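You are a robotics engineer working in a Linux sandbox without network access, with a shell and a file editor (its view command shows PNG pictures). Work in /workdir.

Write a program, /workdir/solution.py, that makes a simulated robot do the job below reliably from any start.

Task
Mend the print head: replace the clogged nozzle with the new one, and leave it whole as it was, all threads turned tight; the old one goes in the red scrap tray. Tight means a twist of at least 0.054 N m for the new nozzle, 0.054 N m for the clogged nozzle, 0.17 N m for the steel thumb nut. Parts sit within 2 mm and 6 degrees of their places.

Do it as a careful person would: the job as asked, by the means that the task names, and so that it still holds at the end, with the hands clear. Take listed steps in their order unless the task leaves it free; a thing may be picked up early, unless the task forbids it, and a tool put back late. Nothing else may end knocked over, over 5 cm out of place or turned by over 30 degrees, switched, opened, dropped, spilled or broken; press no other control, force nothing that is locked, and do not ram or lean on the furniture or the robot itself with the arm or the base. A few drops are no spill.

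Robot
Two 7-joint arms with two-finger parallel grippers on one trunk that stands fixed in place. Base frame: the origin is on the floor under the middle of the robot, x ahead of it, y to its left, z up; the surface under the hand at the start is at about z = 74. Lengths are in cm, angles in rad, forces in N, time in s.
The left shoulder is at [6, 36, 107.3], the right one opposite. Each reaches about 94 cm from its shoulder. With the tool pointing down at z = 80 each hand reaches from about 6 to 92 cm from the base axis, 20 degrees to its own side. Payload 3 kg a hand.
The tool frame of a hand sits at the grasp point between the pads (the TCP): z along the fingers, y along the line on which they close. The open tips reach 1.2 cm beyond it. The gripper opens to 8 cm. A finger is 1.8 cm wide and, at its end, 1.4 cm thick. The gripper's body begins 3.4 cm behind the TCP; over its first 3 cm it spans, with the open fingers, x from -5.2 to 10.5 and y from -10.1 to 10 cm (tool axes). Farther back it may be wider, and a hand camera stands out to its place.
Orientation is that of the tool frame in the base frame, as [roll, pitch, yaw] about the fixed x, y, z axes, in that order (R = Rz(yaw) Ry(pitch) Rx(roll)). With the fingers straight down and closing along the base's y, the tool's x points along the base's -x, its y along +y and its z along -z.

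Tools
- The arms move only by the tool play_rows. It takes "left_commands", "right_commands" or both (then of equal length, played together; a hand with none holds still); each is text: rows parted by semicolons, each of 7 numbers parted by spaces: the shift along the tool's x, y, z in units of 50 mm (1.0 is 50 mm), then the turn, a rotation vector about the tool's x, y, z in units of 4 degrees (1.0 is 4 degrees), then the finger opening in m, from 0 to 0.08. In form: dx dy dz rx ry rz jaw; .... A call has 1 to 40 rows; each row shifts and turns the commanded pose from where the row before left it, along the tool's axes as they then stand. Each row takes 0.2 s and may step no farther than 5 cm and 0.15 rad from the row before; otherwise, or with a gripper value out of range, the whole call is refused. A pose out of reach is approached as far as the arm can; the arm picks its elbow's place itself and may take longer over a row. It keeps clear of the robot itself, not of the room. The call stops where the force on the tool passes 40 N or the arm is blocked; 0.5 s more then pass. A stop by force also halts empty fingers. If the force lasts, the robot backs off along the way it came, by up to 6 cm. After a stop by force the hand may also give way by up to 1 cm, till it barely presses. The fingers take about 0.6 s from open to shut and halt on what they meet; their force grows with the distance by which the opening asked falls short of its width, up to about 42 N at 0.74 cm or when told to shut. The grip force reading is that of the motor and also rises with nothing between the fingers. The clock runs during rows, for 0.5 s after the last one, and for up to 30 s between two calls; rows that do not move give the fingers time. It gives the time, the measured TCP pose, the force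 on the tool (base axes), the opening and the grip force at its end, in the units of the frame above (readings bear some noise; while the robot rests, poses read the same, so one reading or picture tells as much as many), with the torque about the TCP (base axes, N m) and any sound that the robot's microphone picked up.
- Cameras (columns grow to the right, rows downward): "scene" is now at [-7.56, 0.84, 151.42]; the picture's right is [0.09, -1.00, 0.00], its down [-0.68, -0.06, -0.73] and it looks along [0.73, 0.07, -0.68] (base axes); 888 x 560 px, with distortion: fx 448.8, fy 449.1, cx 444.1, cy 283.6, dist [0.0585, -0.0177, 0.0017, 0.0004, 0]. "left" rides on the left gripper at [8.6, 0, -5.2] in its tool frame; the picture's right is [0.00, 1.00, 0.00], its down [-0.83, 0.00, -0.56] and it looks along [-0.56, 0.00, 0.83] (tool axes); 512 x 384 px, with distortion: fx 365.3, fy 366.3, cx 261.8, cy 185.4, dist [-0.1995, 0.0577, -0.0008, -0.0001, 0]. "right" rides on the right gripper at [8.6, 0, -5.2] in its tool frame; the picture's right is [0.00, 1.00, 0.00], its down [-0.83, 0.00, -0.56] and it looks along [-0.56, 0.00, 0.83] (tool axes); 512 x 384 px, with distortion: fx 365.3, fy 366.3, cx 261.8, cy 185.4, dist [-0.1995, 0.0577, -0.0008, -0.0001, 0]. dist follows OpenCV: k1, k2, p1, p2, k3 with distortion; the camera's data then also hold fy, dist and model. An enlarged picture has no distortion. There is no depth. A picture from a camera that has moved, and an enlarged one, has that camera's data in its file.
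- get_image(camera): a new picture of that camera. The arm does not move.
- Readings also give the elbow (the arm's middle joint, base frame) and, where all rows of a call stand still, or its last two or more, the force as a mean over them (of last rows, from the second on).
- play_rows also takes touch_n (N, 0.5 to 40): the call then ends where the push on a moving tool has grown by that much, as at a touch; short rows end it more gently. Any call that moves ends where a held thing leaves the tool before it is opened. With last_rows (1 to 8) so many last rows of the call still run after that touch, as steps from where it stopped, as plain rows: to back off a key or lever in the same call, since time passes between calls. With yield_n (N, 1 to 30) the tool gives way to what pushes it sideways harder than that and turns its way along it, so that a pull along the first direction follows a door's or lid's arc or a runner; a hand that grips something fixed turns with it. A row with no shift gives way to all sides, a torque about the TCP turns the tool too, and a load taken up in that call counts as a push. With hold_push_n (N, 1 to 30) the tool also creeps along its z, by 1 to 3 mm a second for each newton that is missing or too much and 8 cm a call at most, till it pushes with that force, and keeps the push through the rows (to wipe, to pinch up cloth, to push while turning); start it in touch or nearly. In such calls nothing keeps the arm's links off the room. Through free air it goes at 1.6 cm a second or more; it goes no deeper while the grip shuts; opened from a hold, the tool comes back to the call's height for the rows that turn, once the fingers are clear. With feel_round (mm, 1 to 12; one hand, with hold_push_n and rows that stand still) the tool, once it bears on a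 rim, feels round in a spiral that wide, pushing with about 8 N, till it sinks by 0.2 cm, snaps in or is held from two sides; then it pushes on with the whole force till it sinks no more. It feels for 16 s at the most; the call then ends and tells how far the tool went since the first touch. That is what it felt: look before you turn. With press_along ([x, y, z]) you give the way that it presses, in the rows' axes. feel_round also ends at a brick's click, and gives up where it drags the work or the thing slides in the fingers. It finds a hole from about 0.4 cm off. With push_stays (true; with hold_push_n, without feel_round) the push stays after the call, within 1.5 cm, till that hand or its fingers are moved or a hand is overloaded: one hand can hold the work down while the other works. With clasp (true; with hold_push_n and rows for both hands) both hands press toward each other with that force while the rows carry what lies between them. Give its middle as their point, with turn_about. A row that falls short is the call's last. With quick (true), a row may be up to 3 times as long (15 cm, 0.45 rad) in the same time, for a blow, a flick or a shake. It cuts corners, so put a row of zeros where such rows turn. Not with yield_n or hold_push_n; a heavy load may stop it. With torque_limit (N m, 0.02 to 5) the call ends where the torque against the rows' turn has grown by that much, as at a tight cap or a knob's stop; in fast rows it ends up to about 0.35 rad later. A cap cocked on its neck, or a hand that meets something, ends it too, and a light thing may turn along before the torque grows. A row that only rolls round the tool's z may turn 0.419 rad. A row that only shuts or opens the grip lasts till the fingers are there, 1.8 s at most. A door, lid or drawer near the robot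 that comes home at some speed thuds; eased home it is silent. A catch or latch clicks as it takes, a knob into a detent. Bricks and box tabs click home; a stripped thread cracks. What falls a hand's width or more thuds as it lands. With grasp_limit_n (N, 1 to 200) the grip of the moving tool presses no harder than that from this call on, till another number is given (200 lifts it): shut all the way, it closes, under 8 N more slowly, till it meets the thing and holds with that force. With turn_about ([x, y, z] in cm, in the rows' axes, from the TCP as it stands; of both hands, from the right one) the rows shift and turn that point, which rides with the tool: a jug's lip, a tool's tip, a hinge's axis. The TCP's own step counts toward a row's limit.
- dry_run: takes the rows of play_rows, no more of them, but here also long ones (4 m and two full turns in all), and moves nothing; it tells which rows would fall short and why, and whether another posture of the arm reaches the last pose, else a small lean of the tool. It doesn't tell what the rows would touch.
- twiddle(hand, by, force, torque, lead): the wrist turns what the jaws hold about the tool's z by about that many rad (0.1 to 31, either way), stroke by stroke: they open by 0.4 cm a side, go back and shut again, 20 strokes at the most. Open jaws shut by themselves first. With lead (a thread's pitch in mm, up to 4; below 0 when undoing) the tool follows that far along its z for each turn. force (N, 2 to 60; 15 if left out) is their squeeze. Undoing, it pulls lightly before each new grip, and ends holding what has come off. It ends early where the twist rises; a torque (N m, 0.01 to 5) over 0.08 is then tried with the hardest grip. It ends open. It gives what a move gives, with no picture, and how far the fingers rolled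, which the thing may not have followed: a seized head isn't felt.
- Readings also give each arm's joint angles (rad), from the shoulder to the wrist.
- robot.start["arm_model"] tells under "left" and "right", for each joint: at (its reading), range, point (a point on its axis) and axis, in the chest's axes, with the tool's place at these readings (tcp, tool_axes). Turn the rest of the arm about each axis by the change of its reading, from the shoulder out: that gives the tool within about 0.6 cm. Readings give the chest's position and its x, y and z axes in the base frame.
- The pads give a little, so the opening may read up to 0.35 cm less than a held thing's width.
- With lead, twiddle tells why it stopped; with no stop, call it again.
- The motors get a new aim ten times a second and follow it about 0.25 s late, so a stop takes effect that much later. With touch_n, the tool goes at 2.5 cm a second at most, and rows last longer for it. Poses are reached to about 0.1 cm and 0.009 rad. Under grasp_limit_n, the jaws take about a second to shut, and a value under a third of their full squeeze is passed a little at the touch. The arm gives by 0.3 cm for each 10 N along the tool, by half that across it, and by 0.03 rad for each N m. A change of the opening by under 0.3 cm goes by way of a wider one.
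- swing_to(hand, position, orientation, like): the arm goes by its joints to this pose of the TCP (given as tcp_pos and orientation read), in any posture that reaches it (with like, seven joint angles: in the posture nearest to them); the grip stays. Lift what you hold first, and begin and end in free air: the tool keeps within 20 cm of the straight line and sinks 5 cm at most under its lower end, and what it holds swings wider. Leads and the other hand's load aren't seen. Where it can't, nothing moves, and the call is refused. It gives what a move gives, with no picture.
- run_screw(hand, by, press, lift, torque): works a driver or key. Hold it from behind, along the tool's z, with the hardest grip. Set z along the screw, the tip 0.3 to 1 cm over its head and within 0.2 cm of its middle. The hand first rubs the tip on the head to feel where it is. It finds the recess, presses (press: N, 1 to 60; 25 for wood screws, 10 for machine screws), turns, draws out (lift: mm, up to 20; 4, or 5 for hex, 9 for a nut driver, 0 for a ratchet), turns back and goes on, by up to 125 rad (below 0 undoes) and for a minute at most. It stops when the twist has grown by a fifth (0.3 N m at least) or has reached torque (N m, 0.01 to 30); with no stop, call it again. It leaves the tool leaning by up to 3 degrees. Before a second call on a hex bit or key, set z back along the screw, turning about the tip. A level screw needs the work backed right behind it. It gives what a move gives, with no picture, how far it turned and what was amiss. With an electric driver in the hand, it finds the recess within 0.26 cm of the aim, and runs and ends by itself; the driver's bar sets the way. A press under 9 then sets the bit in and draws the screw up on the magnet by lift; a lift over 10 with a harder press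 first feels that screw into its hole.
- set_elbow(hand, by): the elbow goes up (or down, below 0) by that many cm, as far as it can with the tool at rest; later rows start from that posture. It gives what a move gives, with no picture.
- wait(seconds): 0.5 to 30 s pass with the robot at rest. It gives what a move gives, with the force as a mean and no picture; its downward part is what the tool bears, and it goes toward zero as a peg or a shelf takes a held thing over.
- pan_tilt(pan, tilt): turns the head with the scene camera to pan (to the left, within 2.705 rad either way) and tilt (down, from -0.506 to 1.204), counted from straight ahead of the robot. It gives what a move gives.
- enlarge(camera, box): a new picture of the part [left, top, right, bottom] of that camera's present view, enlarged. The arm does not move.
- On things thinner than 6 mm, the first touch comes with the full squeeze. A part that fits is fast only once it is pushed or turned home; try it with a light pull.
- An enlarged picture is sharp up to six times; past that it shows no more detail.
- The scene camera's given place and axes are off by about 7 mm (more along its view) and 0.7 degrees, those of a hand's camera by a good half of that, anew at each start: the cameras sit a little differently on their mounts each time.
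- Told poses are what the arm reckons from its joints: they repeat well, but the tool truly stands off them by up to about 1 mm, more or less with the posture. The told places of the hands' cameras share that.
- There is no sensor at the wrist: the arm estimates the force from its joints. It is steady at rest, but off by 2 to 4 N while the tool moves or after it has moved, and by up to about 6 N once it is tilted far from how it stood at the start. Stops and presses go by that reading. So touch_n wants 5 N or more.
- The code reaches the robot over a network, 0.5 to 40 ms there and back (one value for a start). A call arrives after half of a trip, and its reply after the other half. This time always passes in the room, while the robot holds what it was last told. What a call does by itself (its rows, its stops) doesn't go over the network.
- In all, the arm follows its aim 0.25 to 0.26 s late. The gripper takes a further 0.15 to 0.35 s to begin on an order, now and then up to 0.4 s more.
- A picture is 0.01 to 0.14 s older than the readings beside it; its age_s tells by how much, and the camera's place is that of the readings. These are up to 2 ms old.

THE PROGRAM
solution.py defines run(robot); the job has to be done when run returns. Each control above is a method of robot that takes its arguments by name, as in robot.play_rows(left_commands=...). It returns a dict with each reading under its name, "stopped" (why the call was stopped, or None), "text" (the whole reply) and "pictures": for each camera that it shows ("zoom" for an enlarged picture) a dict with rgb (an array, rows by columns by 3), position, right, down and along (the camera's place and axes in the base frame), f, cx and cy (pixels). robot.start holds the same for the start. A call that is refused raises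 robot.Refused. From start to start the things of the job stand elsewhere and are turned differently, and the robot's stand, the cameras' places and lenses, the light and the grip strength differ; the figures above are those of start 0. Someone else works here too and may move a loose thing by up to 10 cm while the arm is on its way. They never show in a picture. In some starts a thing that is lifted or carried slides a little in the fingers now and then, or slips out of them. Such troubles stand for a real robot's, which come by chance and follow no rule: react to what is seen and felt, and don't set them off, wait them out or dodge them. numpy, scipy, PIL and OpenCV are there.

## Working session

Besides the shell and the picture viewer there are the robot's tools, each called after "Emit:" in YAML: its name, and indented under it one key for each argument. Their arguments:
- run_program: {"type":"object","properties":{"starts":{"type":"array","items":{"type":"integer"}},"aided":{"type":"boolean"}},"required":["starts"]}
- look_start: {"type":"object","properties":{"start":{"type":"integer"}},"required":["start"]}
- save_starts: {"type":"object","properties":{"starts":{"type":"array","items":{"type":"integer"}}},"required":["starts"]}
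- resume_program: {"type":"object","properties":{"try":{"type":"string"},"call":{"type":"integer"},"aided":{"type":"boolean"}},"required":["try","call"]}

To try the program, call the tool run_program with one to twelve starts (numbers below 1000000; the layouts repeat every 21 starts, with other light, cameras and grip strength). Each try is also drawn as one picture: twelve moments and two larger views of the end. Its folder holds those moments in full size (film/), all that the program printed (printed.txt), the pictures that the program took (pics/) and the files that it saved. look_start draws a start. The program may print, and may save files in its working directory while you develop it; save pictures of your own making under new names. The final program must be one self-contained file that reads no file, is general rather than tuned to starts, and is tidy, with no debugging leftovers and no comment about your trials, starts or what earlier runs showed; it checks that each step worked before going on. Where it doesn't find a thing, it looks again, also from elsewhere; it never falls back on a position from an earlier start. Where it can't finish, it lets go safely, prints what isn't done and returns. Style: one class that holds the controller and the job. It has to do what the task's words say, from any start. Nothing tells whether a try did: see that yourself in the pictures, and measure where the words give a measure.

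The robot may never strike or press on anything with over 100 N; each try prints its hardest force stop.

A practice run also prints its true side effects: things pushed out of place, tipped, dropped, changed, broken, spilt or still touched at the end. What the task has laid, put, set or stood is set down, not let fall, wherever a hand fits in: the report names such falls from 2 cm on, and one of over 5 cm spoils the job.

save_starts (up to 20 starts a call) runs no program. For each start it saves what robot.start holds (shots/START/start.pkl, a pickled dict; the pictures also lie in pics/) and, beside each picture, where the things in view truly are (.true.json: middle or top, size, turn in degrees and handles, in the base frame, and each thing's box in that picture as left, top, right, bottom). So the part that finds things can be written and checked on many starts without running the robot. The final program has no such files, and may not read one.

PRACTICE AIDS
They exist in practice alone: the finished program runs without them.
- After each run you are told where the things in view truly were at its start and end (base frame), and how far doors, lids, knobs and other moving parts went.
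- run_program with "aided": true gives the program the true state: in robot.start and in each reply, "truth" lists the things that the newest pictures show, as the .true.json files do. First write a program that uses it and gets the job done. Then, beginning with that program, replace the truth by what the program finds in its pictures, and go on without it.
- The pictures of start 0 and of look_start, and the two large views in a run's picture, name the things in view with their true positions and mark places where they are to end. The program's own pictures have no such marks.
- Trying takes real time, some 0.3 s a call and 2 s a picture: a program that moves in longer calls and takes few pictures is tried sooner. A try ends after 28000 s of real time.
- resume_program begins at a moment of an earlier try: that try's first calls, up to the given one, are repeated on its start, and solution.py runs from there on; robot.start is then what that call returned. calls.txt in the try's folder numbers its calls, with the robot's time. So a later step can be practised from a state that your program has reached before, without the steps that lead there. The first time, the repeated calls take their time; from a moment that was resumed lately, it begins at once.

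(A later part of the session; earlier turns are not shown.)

```bash
cd /workdir && cat src/1_motion.py
```

```text
class Repair:
    """The controller of both arms, what it knows of the bench, and the job."""

    def __init__(self, robot):
        self.robot, self.now = robot, robot.start
        self.lenses = {name: make_view(picture) for name, picture in robot.start['pictures'].items()}
        self.mounts = {hand: relative(self.tool(hand), self.lenses[hand].pose) for hand in SIDE}
        self.fixes = {name: np.zeros(6) for name in self.lenses}
        self.aim = {hand: self.tool(hand) for hand in SIDE}
        self.jaw = {hand: min(self.width(hand), 8.0) for hand in SIDE}
        self.hand = None                        # the hand that is at work
        self.main = None                        # the hand that turns the threads
        self.calibrated = set()
        self.head = vec(0, 0, BENCH), np.eye(3)
        self.mounted = [OLD, COVER, DUCT, NUT]
        self.lies = {}                          # name: pose of each loose thing
        self.missing = {}                       # name: where a thing that has to be looked for was last
        self.ruled_out = []                     # places at which the thing that is looked for is not
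        self.held = None                        # the part in the hand, its width and its pose in the tool frame
        self.misses = []                        # attitudes in which the hand failed to take the present part
        self.felt = np.zeros(3)                 # how far a thread's axis is felt to be from where it was seen
        self.heard = ''                         # the sounds since this was last cleared
        self.chart = None                       # free bench and heights of unknown things

    # ------------------------------------------------------------ moving

    def tool(self, hand=None):
        hand = hand or self.hand
        return (vec(*self.now[hand + '_tcp_pos']),
                Rotation.from_euler('xyz', self.now[hand + '_orientation']).as_matrix())

    def width(self, hand=None):
        return self.now[(hand or self.hand) + '_gripper_width']

    def shoulder(self, hand):
        return vec(*self.now['chest position']) + vec(6, -36 * SIDE[hand], 0)

    def unwound(self, hand, position, yaw):
        """The yaw within half a turn of the middle of the wrist's range, and how far from it."""
        middle = heading(position - self.shoulder(hand)) + 50 * DEG * SIDE[hand]
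        return middle + wrap(yaw - middle), abs(wrap(yaw - middle))

    def station(self):
        position, axes = self.aim[self.hand]
        yaw = self.unwound(self.hand, position, heading(axes[:, 1]) - np.pi / 2)[0]
        return station_at(position, yaw, np.arctan2(axes[2, 0], -axes[2, 2]), -np.arcsin(axes[2, 1]))

    def spare_reach(self, hand, station):
        position, axes = pose_of(station)
        arm = (position - 20.7 * axes[:, 2] - self.shoulder(hand)) @ axes
        return 71.9 - np.hypot(arm[2], np.hypot(*arm[:2]) - 8.8)

    def reachable(self, station, hand=None):
        """The pose of a station, leaning a little toward the shoulder where the arm would be stretched."""
        (position, axes), hand = pose_of(station), hand or self.hand
        lean = np.clip((0.6 - self.spare_reach(hand, station)) / 20, 0, 3 * DEG)
        return position, turn(-lean * turn(heading(position - self.shoulder(hand)) * UP)[:, 1]) @ axes

    def play(self, stations, jaws=None, **options):
        """Goes through the stations, with one row for each unless that is too long; tells whether it got to the end."""
        rows = []
        for station, jaw in zip(stations, np.broadcast_to(self.jaw[self.hand] if jaws is None else jaws, len(stations))):
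            start, goal = self.aim[self.hand], self.reachable(station)
            shift, spin = relative(start, goal)
            spin = Rotation.from_matrix(spin).as_rotvec()
            count = int(max(np.linalg.norm(shift) / 4.9,
                            np.linalg.norm(spin) / (0.415 if np.hypot(*spin[:2]) < 1e-6 else 0.148))) + 1
            for k in range(count):
                numbers = np.r_[shift @ turn(spin * k / count) / count / 5, spin / count / (4 * DEG), jaw / 100]
                rows.append(' '.join('%.5f' % number for number in numbers.round(5) + 0.0))
            self.aim[self.hand], self.jaw[self.hand] = goal, jaw
        for first in range(0, len(rows), 40):
            self.now = self.robot.play_rows(**{self.hand + '_commands': ';'.join(rows[first:first + 40])}, **options)
            stopped = self.now['stopped']
            self.heard += self.now.get('heard') or ''
            if stopped:
                self.aim[self.hand] = self.tool()
            if self.dropped() or stopped:
                return False
        return True

    def dropped(self):
        """Notices that the part has slipped out of the fingers."""
        if not self.held or self.width() > min(self.held.width, self.held.part.width) - 0.3:
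            return False
        self.now = self.robot.wait(seconds=1.5)
        if self.width() > 0.3:
            return False
        self.missing[self.held.part.name] = to_world(self.load_pose(), self.held.part.grip)
        self.held = None
        return True

    def load_pose(self):
        return compose(self.tool(), self.held.pose)

    def glide(self, goal, step=3.0, **options):
        return self.play(between(self.station(), goal, step), **options)

    def believe_reading(self, gain=0.8):
        """Moves the aim toward the reading, so that the next row makes up for the arm's lag."""
        aim, (position, axes) = self.aim[self.hand], self.tool()
        spin = Rotation.from_matrix(aim[1].T @ axes).as_rotvec()
        self.aim[self.hand] = aim[0] + gain * (position - aim[0]), aim[1] @ turn(gain * spin)

    def settle(self, goal, within=0.06):
        for _ in range(2):
            position, axes = self.tool()
            if np.linalg.norm(position - goal[:3]) < within and angle_between(axes, self.reachable(goal)[1]) < within / 6:
                break
            self.believe_reading()
            self.glide(goal)

    def lower(self, goal, touch, beyond=0.0):
        """Goes down to the goal and a little beyond, or till a touch; gives the height above the goal."""
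        for _ in range(3):
            before, held = self.tool()[0][2], self.held
            arrived = self.glide(raised(goal, -beyond), 0.25 if beyond else 0.5, touch_n=touch)
            left = self.tool()[0][2] - goal[2]
            if arrived or left < 0.15 or before - self.tool()[0][2] < 0.1 or self.held is not held:
                break
            if 'passed its limit' in self.now['stopped']:
                break
        return left

    def press(self, stations, force, **options):
        """Goes through the stations while the tool keeps pushing down."""
        self.play(stations, hold_push_n=force, press_along=(-UP @ self.tool()[1]).round(4).tolist(), **options)
        self.aim[self.hand] = self.tool()

    def set_jaw(self, opening, force=None):
        self.play([self.station()], opening, **({'grasp_limit_n': force} if force else {}))

    def take_over(self, hand):
        """Puts this hand to work, after the other has gone out of the way."""
        if self.hand not in (None, hand):
            self.rest()
        self.hand = hand

    def rest(self):
        self.travel(station_at(self.shoulder(self.hand) + vec(32, -4 * SIDE[self.hand], 3)))

    # ------------------------------------------------------------ keeping clear

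    def bodies(self, without=None):
        head = [(assembly([part for part in self.mounted if part is not without]), self.head)] if self.chart else []
        return head + [(THINGS[name], pose) for name, pose in self.lies.items() if THINGS[name] is not without]

    def obstacles(self, opening, without=None, load=False):
        hand, bodies = gripper(round(opening, 1)), self.bodies(without)
        points = wire(hand, 0.5)
        if load and self.held:
            points = np.vstack([points, to_world(self.held.pose, wire(self.held.part, 0.5))])
        cloud = np.vstack([to_world(pose, wire(thing, 0.3)) for thing, pose in bodies] or [0 * UP])
        return Record(hand=hand, points=points, bodies=bodies, cloud=cloud)

    def room(self, pose, obstacles):
        """The gaps from the hand to the known things, to the bench, and to what the chart holds."""
        points = to_world(pose, obstacles.points)
        low = points[points[:, 2] < self.head[0][2] + 11]
        gaps = [3.0]
        if len(low):
            near = obstacles.cloud[np.linalg.norm(obstacles.cloud - pose[0], axis=1) < 14]
            gaps += [distance(obstacles.hand.solids, to_local(pose, near)).min(initial=3)]
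            gaps += [distance(thing.solids, to_local(place, low)).min() for thing, place in obstacles.bodies]
        return min(gaps), points[:, 2].min() - self.head[0][2], self.charted_gap(points).min()

    def choose(self, options, obstacles, least=30):
        """The best of (cost, hand, station, extra) once the cramp, which is the want of room and reach, adds to the cost."""
        best = None
        for cost, hand, station, extra in sorted(options, key=lambda option: option[0]):
            if cost >= least:
                break
            station[3], twist = self.unwound(hand, station[:3], station[3])
            spare = self.spare_reach(hand, station)
            cramp = 0.3 * max(0, 1.5 - spare) + 3 * max(0, twist - 2.3)
            if spare < -0.4 or twist > 155 * DEG or cost + cramp >= least:
                continue
            known, bench, charted = self.room(self.reachable(station, hand), obstacles)
            cramp += 5 * max(0, 0.9 - known) ** 2 + 40 * max(0, 0.15 - bench) + 2 * max(0, 1.3 - charted) ** 2
            if cost + cramp < least:
                least = cost + cramp
                best = Record(hand=hand, station=station, extra=extra, cost=least, cramp=cramp, known=known,
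                              gap=min(known, bench))
        return best

    def travel(self, goal):
        """Goes to a station by the lowest way that is clear, turning the hand where there is room for it."""
        start, obstacles = self.station(), self.obstacles(self.width(), load=True)

        def gap(station):
            known, bench, charted = self.room(self.reachable(station), obstacles)
            return min(known, bench + 0.5, charted, self.spare_reach(self.hand, station) + 1.5, 1.5)

        top = max(start[2], goal[2])
        bends = [start + (goal - start) * (share if start[2] == top else 1 - share) for share in (0.3, 0.5, 0.7)]
        routes = [[goal]] + [[np.r_[bend[:2], top, bend[3:]], goal] for bend in bends]
        for back in (0, 6, 14):
            for height in (0, 1.5, 3, 7, 13):
                level = max(top, min(top, self.head[0][2] + 16) + height)
                ends = [np.r_[end[:2], level, end[3:]] for end in (start, goal)]
                hub = min(ends, key=lambda end: np.linalg.norm(end[:2] - self.shoulder(self.hand)[:2]))[:3]
                hub = hub + back * turn(heading(self.shoulder(self.hand) - hub) * UP)[:, 0]
                routes.append([ends[0], np.r_[hub, start[3:]], np.r_[hub, goal[3:]], ends[1], goal])
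        wanted, best = min(gap(start), gap(goal)) - 0.1, (-np.inf, None)
        for route in routes:
            legs = [(a, b) for a, b in zip([start] + route, route) if np.abs(a - b).max() > 1e-6]
            worst = min((gap(station) for leg in legs for station in between(*leg, 1.5, 0.15)), default=np.inf)
            if worst > best[0] + 0.05:
                best = worst, legs
            if worst >= wanted:
                break
        way = [station for leg in best[1] for station in between(*leg, 2.0 if self.held else 4.0)]
        if way and not self.play(way):
            return False
        self.settle(goal, 0.15)
        return True

    def charted_gap(self, points):
        """The distance from each point to the space that unknown things may fill; below 0 inside it."""
        if self.chart is None:
            return np.full(len(points), 3.0)
        return map_coordinates(self.chart.field, ((points - self.chart.corner) / CELL).T, order=1, cval=3.0)

    def draw_chart(self, view):
        """Marks the free bench and the space that the things on it may fill, as the head camera sees them."""
        known = [(assembly(self.mounted), self.head)] + [(THINGS[name], pose) for name, pose in self.lies.items()]
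        bare, height_at = skyline(view, known, self.head[0])
        corner = self.head[0] - vec(44, 48, 1)
        cells = corner + CELL * np.moveaxis(np.mgrid[:int(88 / CELL), :int(96 / CELL), :1][..., 0], 0, -1)
        heights = height_at(cells)[..., None]
        filled = (np.arange(-1, 32, CELL) < heights) & (heights > 0)
        field = np.where(filled, 0.5 - distance_transform_edt(filled), distance_transform_edt(~filled) - 0.5) * CELL
        self.chart = Record(view=view, bare=bare, corner=corner, field=np.float16(np.minimum(field, 3)).astype(np.float32))

    def levels(self, thing, view, pixel):
        """The heights of the faces that could bear the thing if it is seen at this pixel."""
        levels = [self.head[0][2]]
        for body, pose in self.bodies(thing) if hasattr(thing, 'width') else ():
            for solid in body.solids[(body.solids[:, 2:4] + body.solids[:, 4:5]).min(1) > 0.7]:
                level = pose[0][2] + solid[7]
                spot = to_local(pose, on_plane(view, pixel, level + 1.2))
                if distance(solid[None], spot - 1.2 * UP) < 0.8 and distance(body.solids, spot - 0.7 * UP) > 0:
                    levels.append(level)
        return levels
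```

```bash
cd /workdir && cat src/2_see.py
```

```text
    # ------------------------------------------------------------ seeing

    def look(self, camera, point=None, half=0.0):
        """An enlarged picture that reaches half cm to each side of the point; without a point, the whole view."""
        lens = self.lenses[camera]
        size = vec(*lens.rgb.shape[1::-1])
        centre, extent = size / 2, size / 2
        if point is not None:
            if camera in SIDE:
                lens.tool, lens.told = self.tool(camera)[1], compose(self.tool(camera), self.mounts[camera])
            corrected(lens, self.fixes[camera])
            extent = size / 2 * np.clip(half * pixels_per_cm(lens, point) / (size[0] / 2), 1 / 6, 1)
            centre = np.clip(project(lens, point), extent, size - extent)
        box = np.r_[np.maximum(centre - extent, 0), np.minimum(centre + extent, size)]
        picture = list(self.robot.enlarge(camera=camera, box=box.round(1).tolist())['pictures'].values())[0]
        view = make_view(picture, self.tool(camera)[1] if camera in SIDE else np.eye(3), self.fixes[camera])
        if camera in SIDE:
            view.blockers = [(gripper(round(self.width(camera), 1)), self.tool(camera))]
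        return view

    def in_sight(self, target, stations, without=None):
        """From which of the stations the hand's camera sees the point past the known things."""
        eyes = np.array([to_world(pose_of(station), self.mounts[self.hand][0]) for station in stations])
        return ~hidden(self.bodies(without), eyes, np.tile(target, (len(eyes), 1)))

    def in_frame(self, target, stations):
        """From which of the stations the point lies well within the hand camera's picture, above the fingers."""
        x, y, z = np.array([to_local(compose(pose_of(station), self.mounts[self.hand]), target) for station in stations]).T
        return (np.abs(x) < 0.45 * z) & (y > -0.35 * z) & (y < 0.15 * z)

    def face(self, target, bearings, away, pitch=0, roll=0):
        """Turns the hand's camera on a point, from one of the bearings (degrees); gives the one taken or None."""
        outward = heading(target - self.shoulder(self.hand))
        place, axes = self.mounts[self.hand]
        options = []
        for (rank, bearing), farther, back, lean in product(enumerate(bearings), (0, 3, 6, 10), (0, 3, 6, 10, 15), (0, 20)):
            angles = outward + bearing * DEG * SIDE[self.hand], pitch * DEG, roll * DEG
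            angles += lean * DEG * vec(0, -np.cos(bearing * DEG), np.sin(bearing * DEG * SIDE[self.hand]))
            position = (target - attitude(*angles) @ (place + (away + farther) * axes[:, 2])
                        - back * turn(outward * UP)[:, 0])
            options.append((0.1 * (rank + farther + back + lean / 2), self.hand, station_at(position, *angles), bearing))
        stations = [option[2] for option in options]
        faults = 2.0 * ~self.in_sight(target, stations) + 30 * ~self.in_frame(target, stations)
        plan = self.choose([(cost + fault, *rest) for (cost, *rest), fault in zip(options, faults)],
                           self.obstacles(self.width(), load=True))
        return plan.extra if plan and plan.cost < 6 and plan.gap > 0.5 and self.travel(plan.station) else None

    def engage(self, hand):
        if hand not in self.calibrated:
            self.calibrate(hand)
        self.take_over(hand)

    def turn_to(self, point):
        """Puts the other hand to work if the point is out of this one's reach."""
        spare = {hand: self.spare_reach(hand, station_at(point)) for hand in SIDE}
        if not self.held and spare[self.hand] < min(-2, max(spare.values()) - 3):
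            self.engage(max(spare, key=spare.get))

    def scan(self, view, thing, upright_only=False):
        """Where the thing may be in this view: (score, pose), the best first."""
        view, found = behind(view, self.bodies(thing)), []
        ways = [(grip_height(thing, spin), spin) for spin in orientations(thing, thing.tilts[:1 if upright_only else None])]
        for pixel in seeds(view, thing, self.head[0][2] + thing.grip[2]):
            for level in self.levels(thing, view, pixel):
                spot = on_plane(view, pixel, level + 1.2)
                reach = min(np.linalg.norm((spot - self.shoulder(hand))[:2]) for hand in SIDE)
                if len(found) < 45 and reach < 98 and self.charted_gap(spot[None])[0] > -3 - thing.size / 2:
                    poses = [placed(thing, on_plane(view, pixel, level + height), spin) for height, spin in ways]
                    found.append(search(view, thing, poses, 0.35 * thing.size))
        return sorted(found, key=lambda item: -item[0])

    def spot(self, camera, view, thing, upright_only=False):
        """Takes a closer picture of each likely place in the view; gives the poses that hold up, the best first."""
        tried, found = [], []
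        for score, pose in self.scan(view, thing, upright_only):
            centre = to_world(pose, thing.grip)
            if score < LIKELY / 3 or len(tried) == 5 or found and best_of(found)[0] > SURE:
                break
            if all(np.linalg.norm(centre - other) > thing.size / 2 for other in tried + self.ruled_out):
                tried.append(centre)
                found += self.scan(self.look(camera, centre, 2 + 1.3 * thing.size), thing, upright_only)[:1]
        return [pose for score, pose in sorted(found, key=lambda item: -item[0]) if score > LIKELY]

    def find_head(self):
        for hand in SIDE:
            self.hand = hand
            self.rest()
        self.hand = None
        head, (pan, tilt) = assembly(self.mounted), self.now['head pan, tilt']
        for swing in (0, 0.5, -0.5):
            if swing:
                self.now = self.robot.pan_tilt(pan=pan + swing, tilt=tilt)
                self.lenses['scene'] = make_view(self.robot.get_image(camera='scene')['pictures']['scene'])
            lens = self.lenses['scene']
            found = [pose for score, pose in self.scan(self.look('scene', on_plane(lens, lens.centre, BENCH), 70), head)
                     if score > 0.15]
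            for pose in sorted(found, key=lambda pose: np.linalg.norm(pose[0][:2])):
                view = self.look('scene', pose[0], 48)
                score, pose = search(view, head, [spun(head, pose, a * DEG * UP) for a in range(-15, 16, 5)], 2)
                if score > 0.22:
                    self.head = fit([view], head, pose, (1, 1, 0, 0, 0, 0.2), reaches=(0.6, 0.3, 0.15))[1]
                    return view
        raise RuntimeError('the print head was not found')

    def survey(self):
        """Finds the head and the loose things, chooses the main hand and calibrates it."""
        view = self.find_head()
        self.draw_chart(view)
        for thing in (TRAY, NEW):
            for pose in self.spot('scene', view, thing, upright_only=True)[:1]:
                self.lies[thing.name] = pose
        self.draw_chart(view)
        self.main = max(SIDE, key=lambda hand: min(self.spare_reach(hand, station_at(self.seat(part, 3)[0]))
                                                   for part in (NEW, NUT)))
        rough = self.head[0]
        self.calibrate(self.main)
        self.touch_head()
        shift = self.head[0] - rough
        self.fixes['scene'][:3] = shift
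        self.lies = {name: (position + shift, axes) for name, (position, axes) in self.lies.items()}
        self.draw_chart(corrected(view, self.fixes['scene']))
        self.set_jaw(4.0)
        if TRAY.name not in self.lies:
            self.find(TRAY)
        if NEW.name not in self.lies or not self.examine(NEW, self.lies.pop(NEW.name)):
            self.find(NEW)
        self.draw_chart(view)

    def calibrate(self, hand):
        """Sees the head from many sides, and finds both its pose and the hand camera's error from that."""
        self.take_over(hand)
        self.set_jaw(4.0)
        head, views, poses = assembly(self.mounted), [], []
        for bearing, away, pitch, roll in ((0, 24, 0, 0), (-80, 15, -10, 0), (-40, 23, -15, 0), (20, 23, -15, -15),
                                           (50, 14, 0, 10), (100, 23, 0, 15), (160, 15, 15, -10), (185, 23, 30, 0)):
            target = to_world(self.head, vec(0, -1, 5))
            if self.face(target + 4 * UP, [bearing], away - 4, pitch, roll) is None:
                continue
            view = self.look(hand, target, 9 if views else 14)
            score, pose = search(view, head, [spun(head, self.head, a * DEG * UP) for a in (0, -6, 6)], 3 if views else 6)
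            share, pose = fit([view], head, pose, (1, 1, 1, 0.02, 0.02, 0.1), reaches=(0.6, 0.4, 0.2, 0.1))
            if score > 0.15 and share > 0.35:
                if not views and not self.calibrated:
                    self.head = np.r_[pose[0][:2], self.head[0][2]], turn(heading(pose[1][:, 0]) * UP)
                views.append(view)
                poses.append(pose)
        if len(views) < 4:
            raise RuntimeError('the print head could not be measured')
        self.fixes[hand], pose = adjust(views, head, poses, self.head, 0.02 if self.calibrated else 0.3)
        if not self.calibrated:
            self.head = pose
        self.calibrated.add(hand)

    def touch_head(self):
        """Touches the top of the nut to learn the height of the head better than pictures tell it."""
        top = self.seat(NUT, NUT.solids[:, 7].max())[0]
        station = station_at(top + 1.2 * UP, self.stroke_middle(NUT))
        station[:3] -= turn(heading(top - self.shoulder(self.hand)) * UP)[:, 0] * 0.4
        self.set_jaw(0.3)
        self.travel(raised(station, 2))
        rise = self.lower(station, 5, 1.5)
        self.glide(raised(station, rise + 2))
        if abs(rise) > 1:
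            raise RuntimeError('the thumb nut was not where it was seen')
        self.head = self.head[0] + rise * UP, self.head[1]
        self.fixes[self.hand][2] -= rise

    def check_head(self, view):
        """Corrects the head's place for the arm's present posture."""
        if self.held:
            view = behind(view, [(self.held.part, self.load_pose())])
        share, pose = fit([view], assembly(self.mounted), self.head, (0.05, 0.05, 0, 0, 0, 0.001), reaches=(0.2, 0.1, 0.06))
        if share > 0.3:
            self.head = pose

    def check_load(self, view):
        """Measures how the part sits between the fingers; tells whether it was seen there."""
        part, tool = self.held.part, self.tool()
        pose = compose(tool, squared(part, self.held.pose, self.width()))
        freedom = 0.1, 0.06, 0.15, 0.015 + 0.5 * max(0, self.width() - part.width), 0.06, 0.02 * (part is DUCT)
        best = fit([view], part, pose, freedom, tool[1], (0.15, 0.1, 0.06))
        if best[0] < 0.8:
            guesses = [(0.14 * down + 0.004 * abs(tilt), spun(part, (pose[0] - down * UP, pose[1]), tilt * DEG * tool[1][:, 1]))
                       for tilt, down in product((0, -8, 8, -16, 16), (0, 0.5, 1.0))]
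            hits = matches(view, part, [guess for _, guess in guesses], 0.5)
            ranked = sorted(zip(hits, guesses), key=lambda pair: pair[1][0] - pair[0][0])
            for (_, hit), (doubt, guess) in ranked[:8]:
                start = placed(part, nearest_on_ray(view, to_world(hit, part.grip), to_world(guess, part.grip)), guess[1])
                share, other = fit([view], part, start, freedom, tool[1], (0.12, 0.08, 0.06))
                best = best_of([best, (share - doubt - 0.02, other)])
        if best[0] > 0.55:
            self.held.pose = relative(tool, best[1])
        return best[0] > 0.55

    def seen_seated(self, part, rise=0.0):
        """Looks whether the part sits level in its seat, at about this rise."""
        pose = self.seat(part, rise)
        view = self.look(self.hand, to_world(pose, part.grip), 3 + 0.4 * part.size)
        share, seen = fit([behind(view, self.bodies(part))], part, pose, (0.02, 0.02, 0.2, 0.02, 0.02, 0))
        return share > 0.55 and abs(seen[0][2] - pose[0][2]) < 0.25 and seen[1][2, 2] > np.cos(5 * DEG)

    def close_look(self, thing, radius, share_wanted):
        """Looks at a loose thing where it is thought to be and corrects its pose; tells whether it is there."""
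        pose = self.lies[thing.name]
        view = behind(self.look(self.hand, to_world(pose, thing.grip), radius + 1.5 + 0.6 * thing.size), self.bodies(thing))
        is_round = thing.size < 5 and abs(pose[1][2, 2]) > 0.95
        poses = [spun(thing, pose, a * DEG * UP) for a in ((0,) if is_round else (0, -7, 7, -14, 14))]
        share, pose = best_of(fit([view], thing, start, (0.3, 0.3, 0, 0, 0, 0 if is_round else 0.1))
                              for start in (pose, search(view, thing, poses, radius)[1]))
        if share > share_wanted and search(view, thing, [pose], 0.1)[0] > LIKELY / 2:
            self.lies[thing.name] = pose
            return True
        self.mislay(thing)
        return False

    def mislay(self, thing):
        self.missing[thing.name] = to_world(self.lies.pop(thing.name), thing.grip)

    def outlooks(self, last):
        """Yields (camera, view): over the last place, from the head, and then from all round the print head."""
        self.turn_to(last)
        for bearings in ((0, 40, -40), (150, 110, 180)):
            if self.face(last, bearings, 24, 10) is not None:
                yield self.hand, self.look(self.hand)
        self.rest()
        yield 'scene', self.look('scene', self.head[0], 48)
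        for x, y in ((-12, -24), (8, -24), (8, -8), (-12, -8), (-12, 8), (8, 8), (8, 24), (-12, 24)):
            if self.face(to_world(self.head, vec(x, y, 0)), (120, 150, 90, 180), 27, 25) is not None:
                yield self.hand, self.look(self.hand)

    def find(self, thing):
        """Looks for a thing that is not where it was, and learns how it rests."""
        last = self.missing.pop(thing.name, self.head[0])
        last = np.r_[last[:2], self.head[0][2] + 2]
        self.ruled_out = []
        if not self.held:
            self.set_jaw(4.0)
        if thing is not TRAY and np.linalg.norm((last - self.seat(thing)[0])[:2]) < 3:
            if self.examine(thing, self.seat(thing, thing.turns * thing.lead)):
                return
        for camera, view in self.outlooks(last):
            for pose in self.spot(camera, view, thing):
                if thing is TRAY:
                    self.lies[thing.name] = pose
                if thing is TRAY or self.examine(thing, pose):
                    return
                self.ruled_out.append(to_world(pose, thing.grip))
        raise RuntimeError('the %s was not found' % thing.name)

    def examine(self, part, pose):
        """Sees a part from two sides to tell just where and which way up it is; tells whether it is there at all."""
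        self.turn_to(to_world(pose, part.grip))
        for bearings in ((20, 60, -20, 100, -60, 140, 180), (160, 120, -40, 80, 0, 40, -80)):
            centre, views = to_world(pose, part.grip), []
            for _ in range(2):
                bearing = self.face(centre, bearings, 15 + 0.4 * part.size)
                if bearing is None:
                    return False
                views.append(behind(self.look(self.hand, centre, 4 + 0.5 * part.size), self.bodies()))
                bearings = sorted(bearings, key=lambda other: abs(abs(other - bearing) - 100))[:3]
            confidence, pose = locate(views, part, centre, self.head[0][2])
            if not 0.35 < confidence < 0.6:
                break
        if confidence > 0.5:
            self.lies[part.name] = pose
        return confidence > 0.5
```

```bash
cd /workdir && cat src/3_job.py
```

```text
    # ------------------------------------------------------------ handling

    def seat(self, part, rise=0.0):
        return to_world(self.head, part.seat + rise * UP), self.head[1]

    def grasp_cost(self, hand, point, yaw, pitch, roll):
        axes = attitude(yaw, pitch, roll)
        return (0.2 * abs(pitch) + 0.3 * (abs(roll) > 0.01) + 2.5 * abs(roll) + 2.5 * (hand != self.main)
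                + 0.1 * self.unwound(hand, point, yaw)[1]
                + sum(3 * max(0, 1 - angle_between(axes, miss) / 0.6) for miss in self.misses))

    def grasps(self, part, pose, hands, attitudes, holds):
        """Options for choose: each attitude with each hold, which shifts the part across and out of the fingers."""
        centre, options = to_world(pose, part.grip), []
        floor = to_world(pose, wire(part, 0.3))[:, 2].min()
        seen = self.in_sight(centre, [station_at(centre + 4.5 * UP, *angles) for angles in attitudes], part)
        for angles, clear in zip(attitudes, seen):
            axes, cost = attitude(*angles), 2 * (not clear)
            upright = upright_pitch(pose[1][:, 2] @ axes)
            if part is not OLD:
                cost += (0.6 * (abs(upright) > 0.05) + 0.7 * abs(upright)
                         + 5 * abs(upright - np.clip(upright, *vec(*part.span) * DEG)))
            costs = {hand: cost + self.grasp_cost(hand, centre, *angles) for hand in hands}
            for aside, out in holds:
                position = centre - axes @ vec(aside, 0, part.depth + out)
                position[2] = max(position[2], floor + lowest_height(axes, part.opening))
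                hold = purchase(part, relative((position, axes), pose))
                options += [(costs[hand] + abs(aside) + 2 * out + 8 * max(0, 0.6 - hold), hand,
                             station_at(position, *angles), None) for hand in hands if hold > 0.3]
        return options

    def plan_grasp(self, part, near=None):
        """The best way to take a loose part squarely: a coarse search, unless a plan is at hand, then a fine one."""
        pose, obstacles = self.lies[part.name], self.obstacles(part.opening, part)
        yaws = grip_yaws(part, pose)
        if near is None and len(yaws):
            attitudes = list(product(yaws, np.arange(-30, 51, 10) * DEG, np.arange(-20, 21, 10) * DEG))
            near = self.choose(self.grasps(part, pose, SIDE, attitudes, [(0, 0), (0.45, 0.2), (-0.45, 0.2)]), obstacles)
        if near is None:
            return None
        yaw, pitch, roll = near.station[3:]
        steps = vec(0, -5, 5) * DEG
        yaws = yaw + steps if len(yaws) > 2 else [min(yaws, key=lambda other: abs(wrap(other - yaw)))]
        attitudes = list(product(yaws, pitch + steps, np.clip(roll + steps, -20 * DEG, 20 * DEG)))
        holds = list(product((0, 0.3, -0.3, 0.55, -0.55), (0, 0.2)))
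        plan = self.choose(self.grasps(part, pose, [near.hand], attitudes, holds), obstacles)
        return plan if plan and plan.gap > 0 else None

    def plan_makeshift(self, part, least):
        """A way to take a part by any two sides, only to move it, if one costs less than this; extra is the opening."""
        pose, best = self.lies[part.name], None
        points, centre = to_world(pose, skin(part, 0.3)[0]), to_world(pose, part.grip)
        floor, top = points[:, 2].min(), points[:, 2].max()
        for yaw, aside in product(heading(pose[1][:, 2]) + YAWS[:18], (0, 0.5, -0.5)):
            x, y, _ = to_local((centre, turn(yaw * UP)), points).T
            sides = np.percentile(y[np.abs(x - aside) < 0.95], (0, 100))
            opening, options = np.ptp(sides) + 0.8, []
            for angles in product((yaw, yaw + np.pi), np.arange(-30, 51, 10) * DEG, vec(0, -10, 10, -20, 20) * DEG):
                axes = attitude(*angles)
                position = centre + turn(yaw * UP) @ vec(aside, sides.mean(), 0) - 0.7 * axes[:, 2]
                lift = max(floor + lowest_height(axes, opening), top - 1.5) - position[2]
                options += [(abs(aside) + 4 * max(0, lift * (top - floor < 3)) + abs(np.sin(2 * (yaw - heading(pose[1][:, 2]))))
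                             + self.grasp_cost(hand, centre, *angles), hand,
                             station_at(position + max(0, lift) * UP, *angles), opening) for hand in SIDE]
            plan = self.choose(options, self.obstacles(opening, part), least) if opening < 7.5 else None
            if plan and plan.gap > 0:
                best, least = plan, plan.cost
        return best

    def placings(self, point, yaws, pitch, roll=0.0, resting=True):
        """Options for choose that bring the held part to rest on a point, or else its grip point there."""
        part, pose = self.held.part, self.held.pose
        centre = to_world(pose, part.grip)
        if resting:
            point = point - UP * ((to_world(pose, wire(part, 0.3)) - centre) @ attitude(0, pitch, roll)[2]).min()
        now = self.station()[3]
        return [(0.1 * abs(self.unwound(self.hand, point, yaw)[0] - now), self.hand,
                 station_at(point - attitude(yaw, pitch, roll) @ centre, yaw, pitch, roll), None) for yaw in yaws]

    def close_on(self, part, pose, square=True):
        """Shuts the fingers on a part that rests in this pose; tells whether they hold it."""
        self.set_jaw(0.0, part.squeeze)
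        pose, width = relative(self.tool(), pose), self.width()
        if not (part.width - 0.25 if square else 0.3) < width < np.ptp(to_world(pose, wire(part, 0.3))[:, 1]) + 0.2:
            return False
        self.held = Record(part=part, pose=squared(part, pose, width) if square else pose, width=width, square=square)
        self.lies.pop(part.name, None)
        return True

    def grip_unchanged(self):
        return self.held.square and self.held.part.width - 0.3 < self.width() < self.held.width + 0.25

    def release_width(self):
        return min(self.width() + self.held.part.opening - self.held.part.width, 8.0)

    def let_go(self):
        """Opens the fingers and leaves upward; gives the pose in which the part was left."""
        opening, pose, self.held = self.release_width(), self.load_pose(), None
        self.set_jaw(opening)
        self.glide(drawn_back(self.station(), 3.5), 0.75)
        return pose

    def pick_up(self, part, just_found):
        """Takes a loose part; tells whether the hand holds it."""
        plan = None
        for height, radius in ((8, 2.5), (3.5, 0.8)):
            plan = self.plan_grasp(part, plan)
            trouble = plan.cramp + 3 * len(self.misses) if plan else 30
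            if trouble > 8:
                plan = self.plan_makeshift(part, trouble - 2) or plan
            if plan is None:
                raise RuntimeError('there is no room to take the %s' % part.name)
            self.engage(plan.hand)
            before = self.lies[part.name]
            self.set_jaw(plan.extra or part.opening + 0.6 * (plan.known > 0.9 and before[1][2, 2] > 0.9))
            if not self.travel(drawn_back(plan.station, height)):
                return self.miss(part, plan.station)
            if not self.close_look(part, radius, 0.35 if just_found else 0.55):
                return self.miss(part, plan.station) if just_found else False
            if plan.extra:
                break
        pose = self.lies[part.name]
        station = plan.station + station_at(to_world(pose, part.grip) - to_world(before, part.grip),
                                            Rotation.from_matrix(pose[1] @ before[1].T).as_rotvec()[2])
        self.glide(drawn_back(station, 3.5), 1.5)
        self.settle(drawn_back(station, 3.5), 0.05)
        if self.lower(station, 7) < 0.15:
            self.settle(station)
            if self.close_on(part, pose, square=not plan.extra):
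                self.misses = []
                self.glide(raised(station, 3.5), 0.5)
                return bool(self.held)
        return self.miss(part, station)

    def miss(self, part, station):
        """Backs off after a grasp that failed, and notes to try another."""
        self.misses.append(attitude(*station[3:]))
        if not self.jaw[self.hand]:
            self.set_jaw(np.clip(self.width() + 0.8, part.opening, 8.0))
        self.glide(raised(self.station(), 4), 1.0)
        if part.name in self.lies:
            self.mislay(part)
        return False

    def lower_load(self, station, beyond):
        """Carries the part over a station and lowers it; gives how far above the station it stopped, or None."""
        if self.travel(raised(station, 1.5)) and self.held:
            left = self.lower(station, 5, beyond)
            if self.held:
                return left
        self.glide(raised(self.station(), 2), 1.0)
        return None

    def free_spots(self, part):
        """Pairs of (cost, point) for the pieces of bare bench round the head that have room for the part."""
        spots = to_world(self.head, np.moveaxis(np.mgrid[-32:32:0.5, -32:32:0.5, 0:1][..., 0], 0, -1))
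        bare = np.uint8(sample(self.chart.view, self.chart.bare, spots, 0))
        bench = cv2.fillConvexPoly(0 * bare, cv2.convexHull(cv2.findNonZero(bare)), 1)
        margins, edges = (0.5 * distance_transform_edt(np.pad(mask, 1))[1:-1:3, 1:-1:3].ravel() - part.size / 2
                          for mask in (bare, bench))
        spots = spots[::3, ::3].reshape(-1, 3)
        gaps = np.min([distance(thing.solids, to_local(pose, spots)) for thing, pose in self.bodies()], 0) - part.size / 2
        costs = (0.12 * np.linalg.norm(spots - self.head[0], axis=1) + 0.03 * np.linalg.norm(spots, axis=1)
                 + 0.3 * np.maximum(0, 4 - margins) + 0.6 * np.maximum(0, 5 - gaps) + 0.25 * np.maximum(0, 12 - edges))
        return [(costs[k], spots[k]) for k in costs.argsort() if margins[k] > 0.5 and gaps[k] > 2]

    def leans(self):
        """The (pitch, roll) in which the held part may be left on the bench, the best first.

        Where the hand cannot stand it up, a nozzle is laid flat, and a stouter part is left to tip toward upright.
        """
        part, axis = self.held.part, self.held.pose[1][:, 2]
        upright = upright_pitch(axis)
        if part is DUCT and abs(axis[1]) > 0.7:
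            return [(self.station()[4], -np.sign(axis[1]) * roll) for roll in (0.55, 0.4)]
        if not self.held.square:
            return [self.station()[4:]]
        if part in (OLD, NEW):
            return [(upright, 0), (upright - np.sign(upright) * np.pi / 2, 0)]
        return [(pitch, 0) for pitch in (upright, *np.clip(upright, *vec(*part.span) * DEG) * vec(1, 0.85, 0.7))]

    def park(self):
        """Sets the held part on free bench and tells whether it stands there."""
        part, leans = self.held.part, np.array(self.leans())
        options = [(cost + more + 6 * np.abs(lean - leans[0]).sum(), *rest) for cost, spot in self.free_spots(part)[:100]
                   for lean in leans if -0.9 < lean[0] < 1.45 for more, *rest in self.placings(spot, YAWS, *lean)]
        plan = self.choose(options, self.obstacles(self.release_width()))
        if plan is None or plan.gap < 0:
            raise RuntimeError('there is no room to put the %s down' % part.name)
        left = self.lower_load(plan.station, 0.8)
        if left is None:
            return False
        sure = self.grip_unchanged() and abs(left) < 0.5 and self.load_pose()[1][2, 2] > np.cos(0.1)
        position, axes = self.let_go()
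        self.lies[part.name] = np.r_[position[:2], self.head[0][2]], turn(heading(axes[:, 0]) * UP)
        if not sure:
            self.mislay(part)
        return sure

    def approach_seat(self, part, station):
        """Brings the open fingers round a mounted part, by way of a look at the head."""
        self.take_over(self.main)
        self.set_jaw(part.opening)
        for _ in range(3):
            self.travel(raised(station, 3.5))
            before = self.head[0]
            self.check_head(self.look(self.hand, self.seat(part)[0], 6))
            station = station + station_at(self.head[0] - before)
            self.settle(raised(station, 3.5), 0.06)
            if self.lower(station, 7) < 0.15:
                self.settle(station)
                return station
        raise RuntimeError('the fingers do not get round the %s' % part.name)

    def pull_off(self, part):
        attitudes = [(yaw, 0, 0) for yaw in grip_yaws(part, self.seat(part))]
        plan = self.choose(self.grasps(part, self.seat(part), [self.main], attitudes, [(0, 0)]),
                           self.obstacles(part.opening, part))
        if plan is None:
            raise RuntimeError('the %s is out of reach' % part.name)
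        station = self.approach_seat(part, plan.station)
        if not self.close_on(part, self.seat(part)):
            raise RuntimeError('the %s could not be gripped' % part.name)
        self.mounted.remove(part)
        self.glide(raised(station, part.entry + 1.5), 0.3)

    # ------------------------------------------------------------ threads

    def stroke_middle(self, part):
        """The yaw halfway through a stroke: the fingers pass the duct's ring, and the wrist stays in its range."""
        centre = self.seat(part)[0]
        across = [self.unwound(self.main, centre, heading(self.head[1][:, 0]) + a * DEG) for a in (90, -90)]
        return min(across, key=lambda item: item[1])[0]

    def stroke_start(self, part, sense, rise):
        centre = to_world(self.seat(part, rise), part.grip) + self.felt
        return station_at(centre + part.depth * UP, self.stroke_middle(part) - sense * part.stroke / 2)

    def stroke(self, part, sense, rise, press=0.0):
        """Grips the part and turns it one stroke; sense 1 undoes. How it drags the hand tells where its axis is."""
        start = self.stroke_start(part, sense, rise)
        self.believe_reading()
        pressed = [raised(start, -press)] if press else []
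        end = raised(start, -press) + station_at(0 * UP, sense * part.stroke)
        way = [start, start] + pressed + between(raised(start, -press), end, 1, 0.41)
        if self.play(way, [part.opening] + [0.0] * (len(way) - 1), grasp_limit_n=part.wrench):
            drag = np.eye(3) - np.outer(attitude(end[3])[:, 0], attitude(start[3])[:, 0])
            self.felt += 0.4 * np.clip(np.linalg.solve(drag, self.tool()[0] - end[:3]), -0.1, 0.1) * [1, 1, 0]
        return abs(self.width() - part.width) < 0.25

    def wind_back(self, part, sense):
        here = self.station()
        ends = [station_at(here[:3], yaw) for yaw in (here[3], self.stroke_start(part, sense, 0)[3])]
        self.play([here] + between(*ends, 1, 0.41), part.opening)

    def follows(self):
        """Pulls lightly, and tells whether the part in the fingers comes along."""
        here, low = self.station(), self.tool()[0][2]
        for pull in (0.2, 0.45):
            self.glide(raised(here, pull), 0.1)
            if self.tool()[0][2] - low < pull - 0.13:
                self.glide(here, 0.15)
                return False
        return True

    def unscrew(self, part):
        thread, step = part.turns * part.lead, part.lead * part.stroke / (2 * np.pi)
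        self.approach_seat(part, self.stroke_start(part, 1, 0))
        for count in range(int(2 * thread / step)):
            if not self.stroke(part, 1, min(count * step, thread)):
                self.mounted.remove(part)
                self.lies[part.name] = self.seat(part)
                return self.miss(part, self.station())
            if (count + 1.5) * step > thread:
                carried = squared(part, relative(self.tool(), self.seat(part, thread)), part.width)
                if self.follows():
                    self.mounted.remove(part)
                    self.held = Record(part=part, pose=carried, width=part.width, square=True)
                    self.glide(raised(self.station(), part.entry + 1), 0.3)
                    return
            self.wind_back(part, 1)
        raise RuntimeError('the %s does not come off' % part.name)

    def tighten(self, part):
        """Turns the part home till its teeth are seen to stay while the fingers slip; tells whether they do."""
        thread, step = part.turns * part.lead, part.lead * part.stroke / (2 * np.pi)
        self.approach_seat(part, self.stroke_start(part, -1, thread))
        before, still = None, 0
        for count in range(int(2 * thread / step)):
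            gripped = self.stroke(part, -1, max(thread - count * step, 0), 0.06 if count < 4 else 0)
            self.wind_back(part, -1)
            if gripped and (count + 4) * step >= thread:
                view = self.look(self.hand, to_world(self.seat(part), part.grip), 2.5)
                teeth = knurl(view, part, fit([view], part, self.seat(part), (0.1, 0.1, 0, 0, 0, 0))[1])
                still = still + 1 if before is not None and abs(np.angle(teeth / before)) < 1 else 0
                before = teeth
            if not gripped or still >= 2 and (count - 1) * step >= thread:
                break
        self.glide(raised(self.station(), 3.5), 1.0)
        return still >= 2 and self.seen_seated(part)

    # ------------------------------------------------------------ the job

    def seatings(self, rise, yaws):
        """Options for choose that hold the part upright over its seat."""
        part, axes = self.held.part, self.held.pose[1]
        pitch, roll = upright_pitch(axes[:, 2]), -np.arcsin(axes[1, 2])
        if part is DUCT:
            yaws = [heading(self.head[1][:, 0]) - heading(attitude(0, pitch, roll) @ axes[:, 0])]
        return self.placings(to_world(self.seat(part, rise), part.grip), yaws, pitch, roll, resting=False)

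    def set_in(self):
        """Lowers the held part into its seat and lets it go; tells whether it went in."""
        part = self.held.part
        if not self.held.square:
            return False
        thread, over = part.turns * part.lead, part.entry + 0.5
        plan = self.choose(self.seatings(thread + 0.5 * (part is NEW), YAWS), self.obstacles(part.opening))
        if not plan or plan.gap < 0.05 or not part.span[0] - 6 < plan.station[4] / DEG < part.span[1] + 6:
            return False
        yaw = plan.station[3]
        for nudge in NUDGES:
            if not self.held or not self.travel(self.seating(over, yaw)) or not self.held:
                return False
            view = self.look(self.hand, self.seat(part, over)[0], 3.5 + 0.4 * part.size)
            if not self.grip_unchanged() or not self.check_load(view):
                return False
            self.check_head(view)
            above, station = (self.seating(rise, yaw) + station_at(turn(yaw * UP)[:, :2] @ nudge)
                              for rise in (over - 0.2, thread))
            self.glide(above, 1.0)
            self.settle(above, 0.04)
            self.heard = ''
            left = self.lower(station, 7 if part is COVER else 5, 0.4) if self.held else 0
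            short = left > part.slack or part is COVER and 'snap' not in self.heard
            if self.held and not part.lead and short and left < 1.3:
                self.press([self.station()] * 2, 10, feel_round=3)
                left = self.tool()[0][2] - station[2]
            if self.held and left < part.slack:
                self.lies[part.name] = self.let_go()
                if self.seen_seated(part, thread):
                    return True
                self.mislay(part)
                return False
            self.glide(raised(above, 0.4), 0.5)
        return False

    def seating(self, rise, yaw):
        station = self.seatings(rise, [yaw])[0][2]
        station[3] = self.unwound(self.hand, station[:3], station[3])[0]
        return station

    def scrap(self):
        """Lays the held part in the tray; tells whether it is there."""
        upright = upright_pitch(self.held.pose[1][:, 2])
        for _ in range(4):
            if TRAY.name not in self.lies:
                self.find(TRAY)
            if not self.held:
                return False
            before = self.lies[TRAY.name][0]
            plan = self.choose([(cost + 2 * abs(np.cos(pitch - upright)) + 0.3 * abs(pitch - 0.4), *rest)
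                                for pitch in vec(-25, 0, 25, 35) * DEG
                                for cost, *rest in self.placings(before + 0.4 * UP, YAWS, pitch)],
                               self.obstacles(self.release_width()))
            if plan is None or plan.gap < 0:
                raise RuntimeError('the scrap tray is out of reach')
            if self.travel(raised(plan.station, 4)) and self.close_look(TRAY, 3, 0.3) and self.held:
                left = self.lower_load(plan.station + station_at(self.lies[TRAY.name][0] - before), 0.1)
                if left is not None and left < 1.2:
                    self.let_go()
                    return True
        return False

    def take_off(self, part):
        if part.lead:
            self.unscrew(part)
        else:
            self.pull_off(part)
        for _ in range(ATTEMPTS):
            if not self.held:
                self.find(part)
                if self.put_away(part):
                    return
            if (self.held or self.pick_up(part, True)) and (self.scrap() if part is OLD else self.park()):
                return
        raise RuntimeError('the %s could not be put away' % part.name)

    def put_away(self, part):
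        """Whether a part that has slipped may stay where it is: the clogged nozzle in the tray, others low outside it."""
        pose = self.lies[part.name]
        low = to_world(pose, wire(part, 0.3))[:, 2].max() < self.head[0][2] + 3.5
        if TRAY.name not in self.lies:
            return low and part is not OLD
        outside = (np.abs(to_local(self.lies[TRAY.name], to_world(pose, part.grip))[:2]) - (4.2, 5.2)).max()
        return low and (outside < 0 if part is OLD else outside > 1.4)

    def in_seat(self, part):
        shift, spin = relative(self.seat(part, part.turns * part.lead), self.lies[part.name])
        return np.linalg.norm(shift) < 0.25 and spin[2, 2] > np.cos(5 * DEG) and (part is not DUCT or spin[0, 0] > 0.99)

    def put_on(self, part):
        for _ in range(ATTEMPTS):
            sought = not self.held and part.name not in self.lies
            if sought:
                self.find(part)
            if sought and self.in_seat(part) or (self.held or self.pick_up(part, sought)) and self.set_in():
                del self.lies[part.name]
                self.mounted.append(part)
                if not part.lead or self.tighten(part):
                    return
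                self.unscrew(part)
            elif self.held:
                self.park()
        raise RuntimeError('the %s does not go into its seat' % part.name)

    def steps(self):
        return ([('survey the bench', self.survey)]
                + [('take off the ' + part.name, partial(self.take_off, part)) for part in (NUT, DUCT, COVER, OLD)]
                + [('put on the ' + part.name, partial(self.put_on, part)) for part in (NEW, COVER, DUCT, NUT)]
                + [('clear the hands', self.rest)])

    def give_up(self):
        """Sets down what the hand holds, and takes the hand out of the way."""
        if self.hand is None:
            return
        self.aim[self.hand] = self.tool()
        with suppress(RuntimeError):
            if self.held:
                self.park()
        if self.held:
            self.lower(np.r_[self.station()[:2], self.head[0][2], self.station()[3:]], 5)
        self.held = None
        self.set_jaw(min(self.width() + 1, 8.0))
        self.glide(raised(self.station(), 4), 1.0)
        self.rest()

    def work(self):
        steps = self.steps()
        for done, (_, step) in enumerate(steps):
            try:
                step()
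            except (RuntimeError, self.robot.Refused) as trouble:
                print('Stopped: %s. Not done: %s.' % (trouble, '; '.join(name for name, _ in steps[done:])))
                with suppress(RuntimeError, self.robot.Refused):
                    self.give_up()
                return
        print('The nozzle is changed and the print head is together again.')


def run(robot):
    Repair(robot).work()
```

```bash
cd /workdir && sed -n 322,426p src/0_head.py; cat dev/lg.sh; python3 dev/build.py drops=0.2 seed=2 && ls runs | tail -5
```

```text
def make_view(picture, tool=np.eye(3), fix=np.zeros(6)):
    """A pinhole picture; fix is the camera's error of place and turn, in the axes of tool."""
    rgb = np.asarray(picture['rgb'])
    axes = np.array([picture['right'], picture['down'], picture['along']], float).T
    view = Record(rgb=rgb, tone=cv2.GaussianBlur(np.sqrt(rgb.astype(np.float32)), (0, 0), 1), tool=tool,
                  told=(vec(*picture['position']), axes), f=picture['f'], centre=vec(picture['cx'], picture['cy']),
                  blockers=[])
    return corrected(view, fix)


def corrected(view, fix):
    view.pose = view.told[0] + view.tool @ fix[:3], turn(view.tool @ fix[3:]) @ view.told[1]
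    return view


def behind(view, bodies):
    """The same view, with these bodies also in the way."""
    return Record(**dict(vars(view), blockers=view.blockers + bodies))


def project(view, points):
    local = to_local(view.pose, points)
    return view.centre + view.f * local[..., :2] / np.maximum(local[..., 2:], 0.5)


def on_plane(view, pixels, z):
    """Where the rays of these pixels meet the level z."""
    flat = (np.asarray(pixels, float) - view.centre) / view.f
    rays = np.concatenate([flat, np.ones_like(flat[..., :1])], -1) @ view.pose[1].T
    return view.pose[0] + rays * (z - view.pose[0][2]) / np.minimum(rays[..., 2:], -0.02)


def nearest_on_ray(view, through, point):
    """The place on the line of sight through one point that is nearest to another."""
    ray = through - view.pose[0]
    return through + ray * ((point - through) @ ray) / (ray @ ray)


def pixels_per_cm(view, point):
    return view.f / max(to_local(view.pose, point)[2], 3)


def palette(view):
    """One mask for each colour, after a white balance on the grey bench."""
    if not hasattr(view, 'masks'):
        rgb = cv2.GaussianBlur(view.rgb.astype(np.float32), (0, 0), 1)
        some = rgb[::4, ::4].reshape(-1, 3)
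        grey = some[(some.min(1) > 0.72 * some.max(1)) & (some.max(1) > 70) & (some.max(1) < 250)]
        white = np.median(grey, 0) if len(grey) > 200 else np.full(3, 150)
        hue, sat, val = cv2.split(cv2.cvtColor(rgb / np.float32(white), cv2.COLOR_RGB2HSV))
        view.hsv = hue, sat, val
        yellow = (hue > 28) & (hue < 58) & (sat > 0.4)
        tape_hue = np.clip(np.percentile(np.r_[hue[yellow], 0], 75), 45.5, 49)
        view.masks = np.array([val >= 0, (sat < 0.3) & (val > 0.35), val < 0.55,
                               ((hue > 345) | (hue < 8)) & (sat > 0.4), (hue > 12) & (hue < 31) & (sat > 0.4),
                               yellow, (hue > 195) & (hue < 240) & (sat > 0.5),
                               (hue > 255) & (hue < 325) & (sat > 0.17),
                               (hue > 8) & (hue < 45) & (sat > 0.22) & (val < 0.5), yellow & (hue > tape_hue - 2)])
    return view.masks


def in_view(view, thing, pose, points):
    """Which of a thing's own points neither it nor another body hides."""
    return ~hidden([(thing, pose)] + view.blockers, view.pose[0], to_world(pose, points))


def visible_edges(view, thing, pose, step):
    points, tangents = outline(thing, to_local(pose, view.pose[0]), step)
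    keep = in_view(view, thing, pose, points)
    return points[keep], tangents[keep]


def edge_normals(view, pose, points, tangents):
    pixels = project(view, to_world(pose, points))
    along = project(view, to_world(pose, points + 0.01 * tangents)) - pixels
    along /= np.linalg.norm(along, axis=1)[:, None] + 1e-9
    return pixels, along[:, ::-1] * [-1, 1]


def fresh_colour(view, thing):
    """The pixels of the thing's colour that neither a known body nor the tape on the bench accounts for."""
    return palette(view)[thing.colour] & ~palette(view)[TAPE] & ~silhouettes(view, view.blockers, 0.2, [thing.colour])


def matches(view, thing, poses, radius):
    """Slides each of the poses over the picture by up to radius; yields its best (score, pose).

    A good place has the thing's edges, its colours inside them, and not its main colour just outside.
    """
    centre = to_world(poses[0], thing.grip)
    scale = pixels_per_cm(view, centre)
    shrink = min(1.0, 50 / thing.size / scale)
    reach = int(radius * scale * shrink) + 1
    half = reach + int(thing.size * scale * shrink) + 4
    origin = project(view, centre) * shrink - half
    warp = np.array([[shrink, 0, -origin[0]], [0, shrink, -origin[1]]])
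    shifts = np.arange(-reach, reach + 1)

    def window(image):
        soft = cv2.GaussianBlur(image.astype(np.float32), (0, 0), 0.5 / shrink)
        return cv2.warpAffine(soft, warp, (2 * half + 1,) * 2)

    def patches(image, pixels):
        u, v = np.clip(np.round(pixels * shrink - origin).astype(int), reach, 2 * half - reach).T
#!/bin/bash
# lg.sh dir [from-step] [width] [to-step]
grep -v "plan_makeshift\|glide settle\|set_jaw\|wind_back\|> lower\|> let_go\|> close_on\|glide let_go\|fit calibrate\|search calibrate\|search close_look\|> seen_seated\|choose face\|> examine\|< examine True\|> put_away\|> check_load\|< check_load True\|< seen_seated True\|< close_on True\|follows\|fit tighten\|knurl\|  load \[\|fit check_head\|> pick_up\|< pick_up True\|< miss\|> set_in\|> press\|< drag\|choose plan_grasp 270\|carry\|scan .*\['0.[012]\|scan .* 0 \[\]" /workdir/runs/$1/log.txt | awk '!/^   #/ || /SLIP|heard|stopped|reach/' | sed -n "/^== ${2:-}/,/^== ${4:-99}/p" | sed "s/  */ /g; s/print head/head/; s/TRUE None//; s/\(lower -\?[0-9]*\.[0-9][0-9]\)[0-9e-]*/\1/; s/', '.*'\] TRUE/ TRUE/; s/new nozzle/NEW/; s/clogged nozzle/OLD/; s/thumb nut/NUT/; s/heater cover/COVER/; s/cooling duct/DUCT/; s/moved \[[^]]*\] //; s/ [0-9.]*s$//; s/axis \[[^]]*\] //; s/\([0-9]\.[0-9]\)[0-9]\([] ]\)/\1\2/g; s/\[ /[/g" | grep -v "< lower -\?0.0" | awk '/fit look/{ if (prev==$4) next; prev=$4 } {print}' | cut -c1-${3:-190}
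039_start56
039_start58
039_start61
039_start62
039_start63
```

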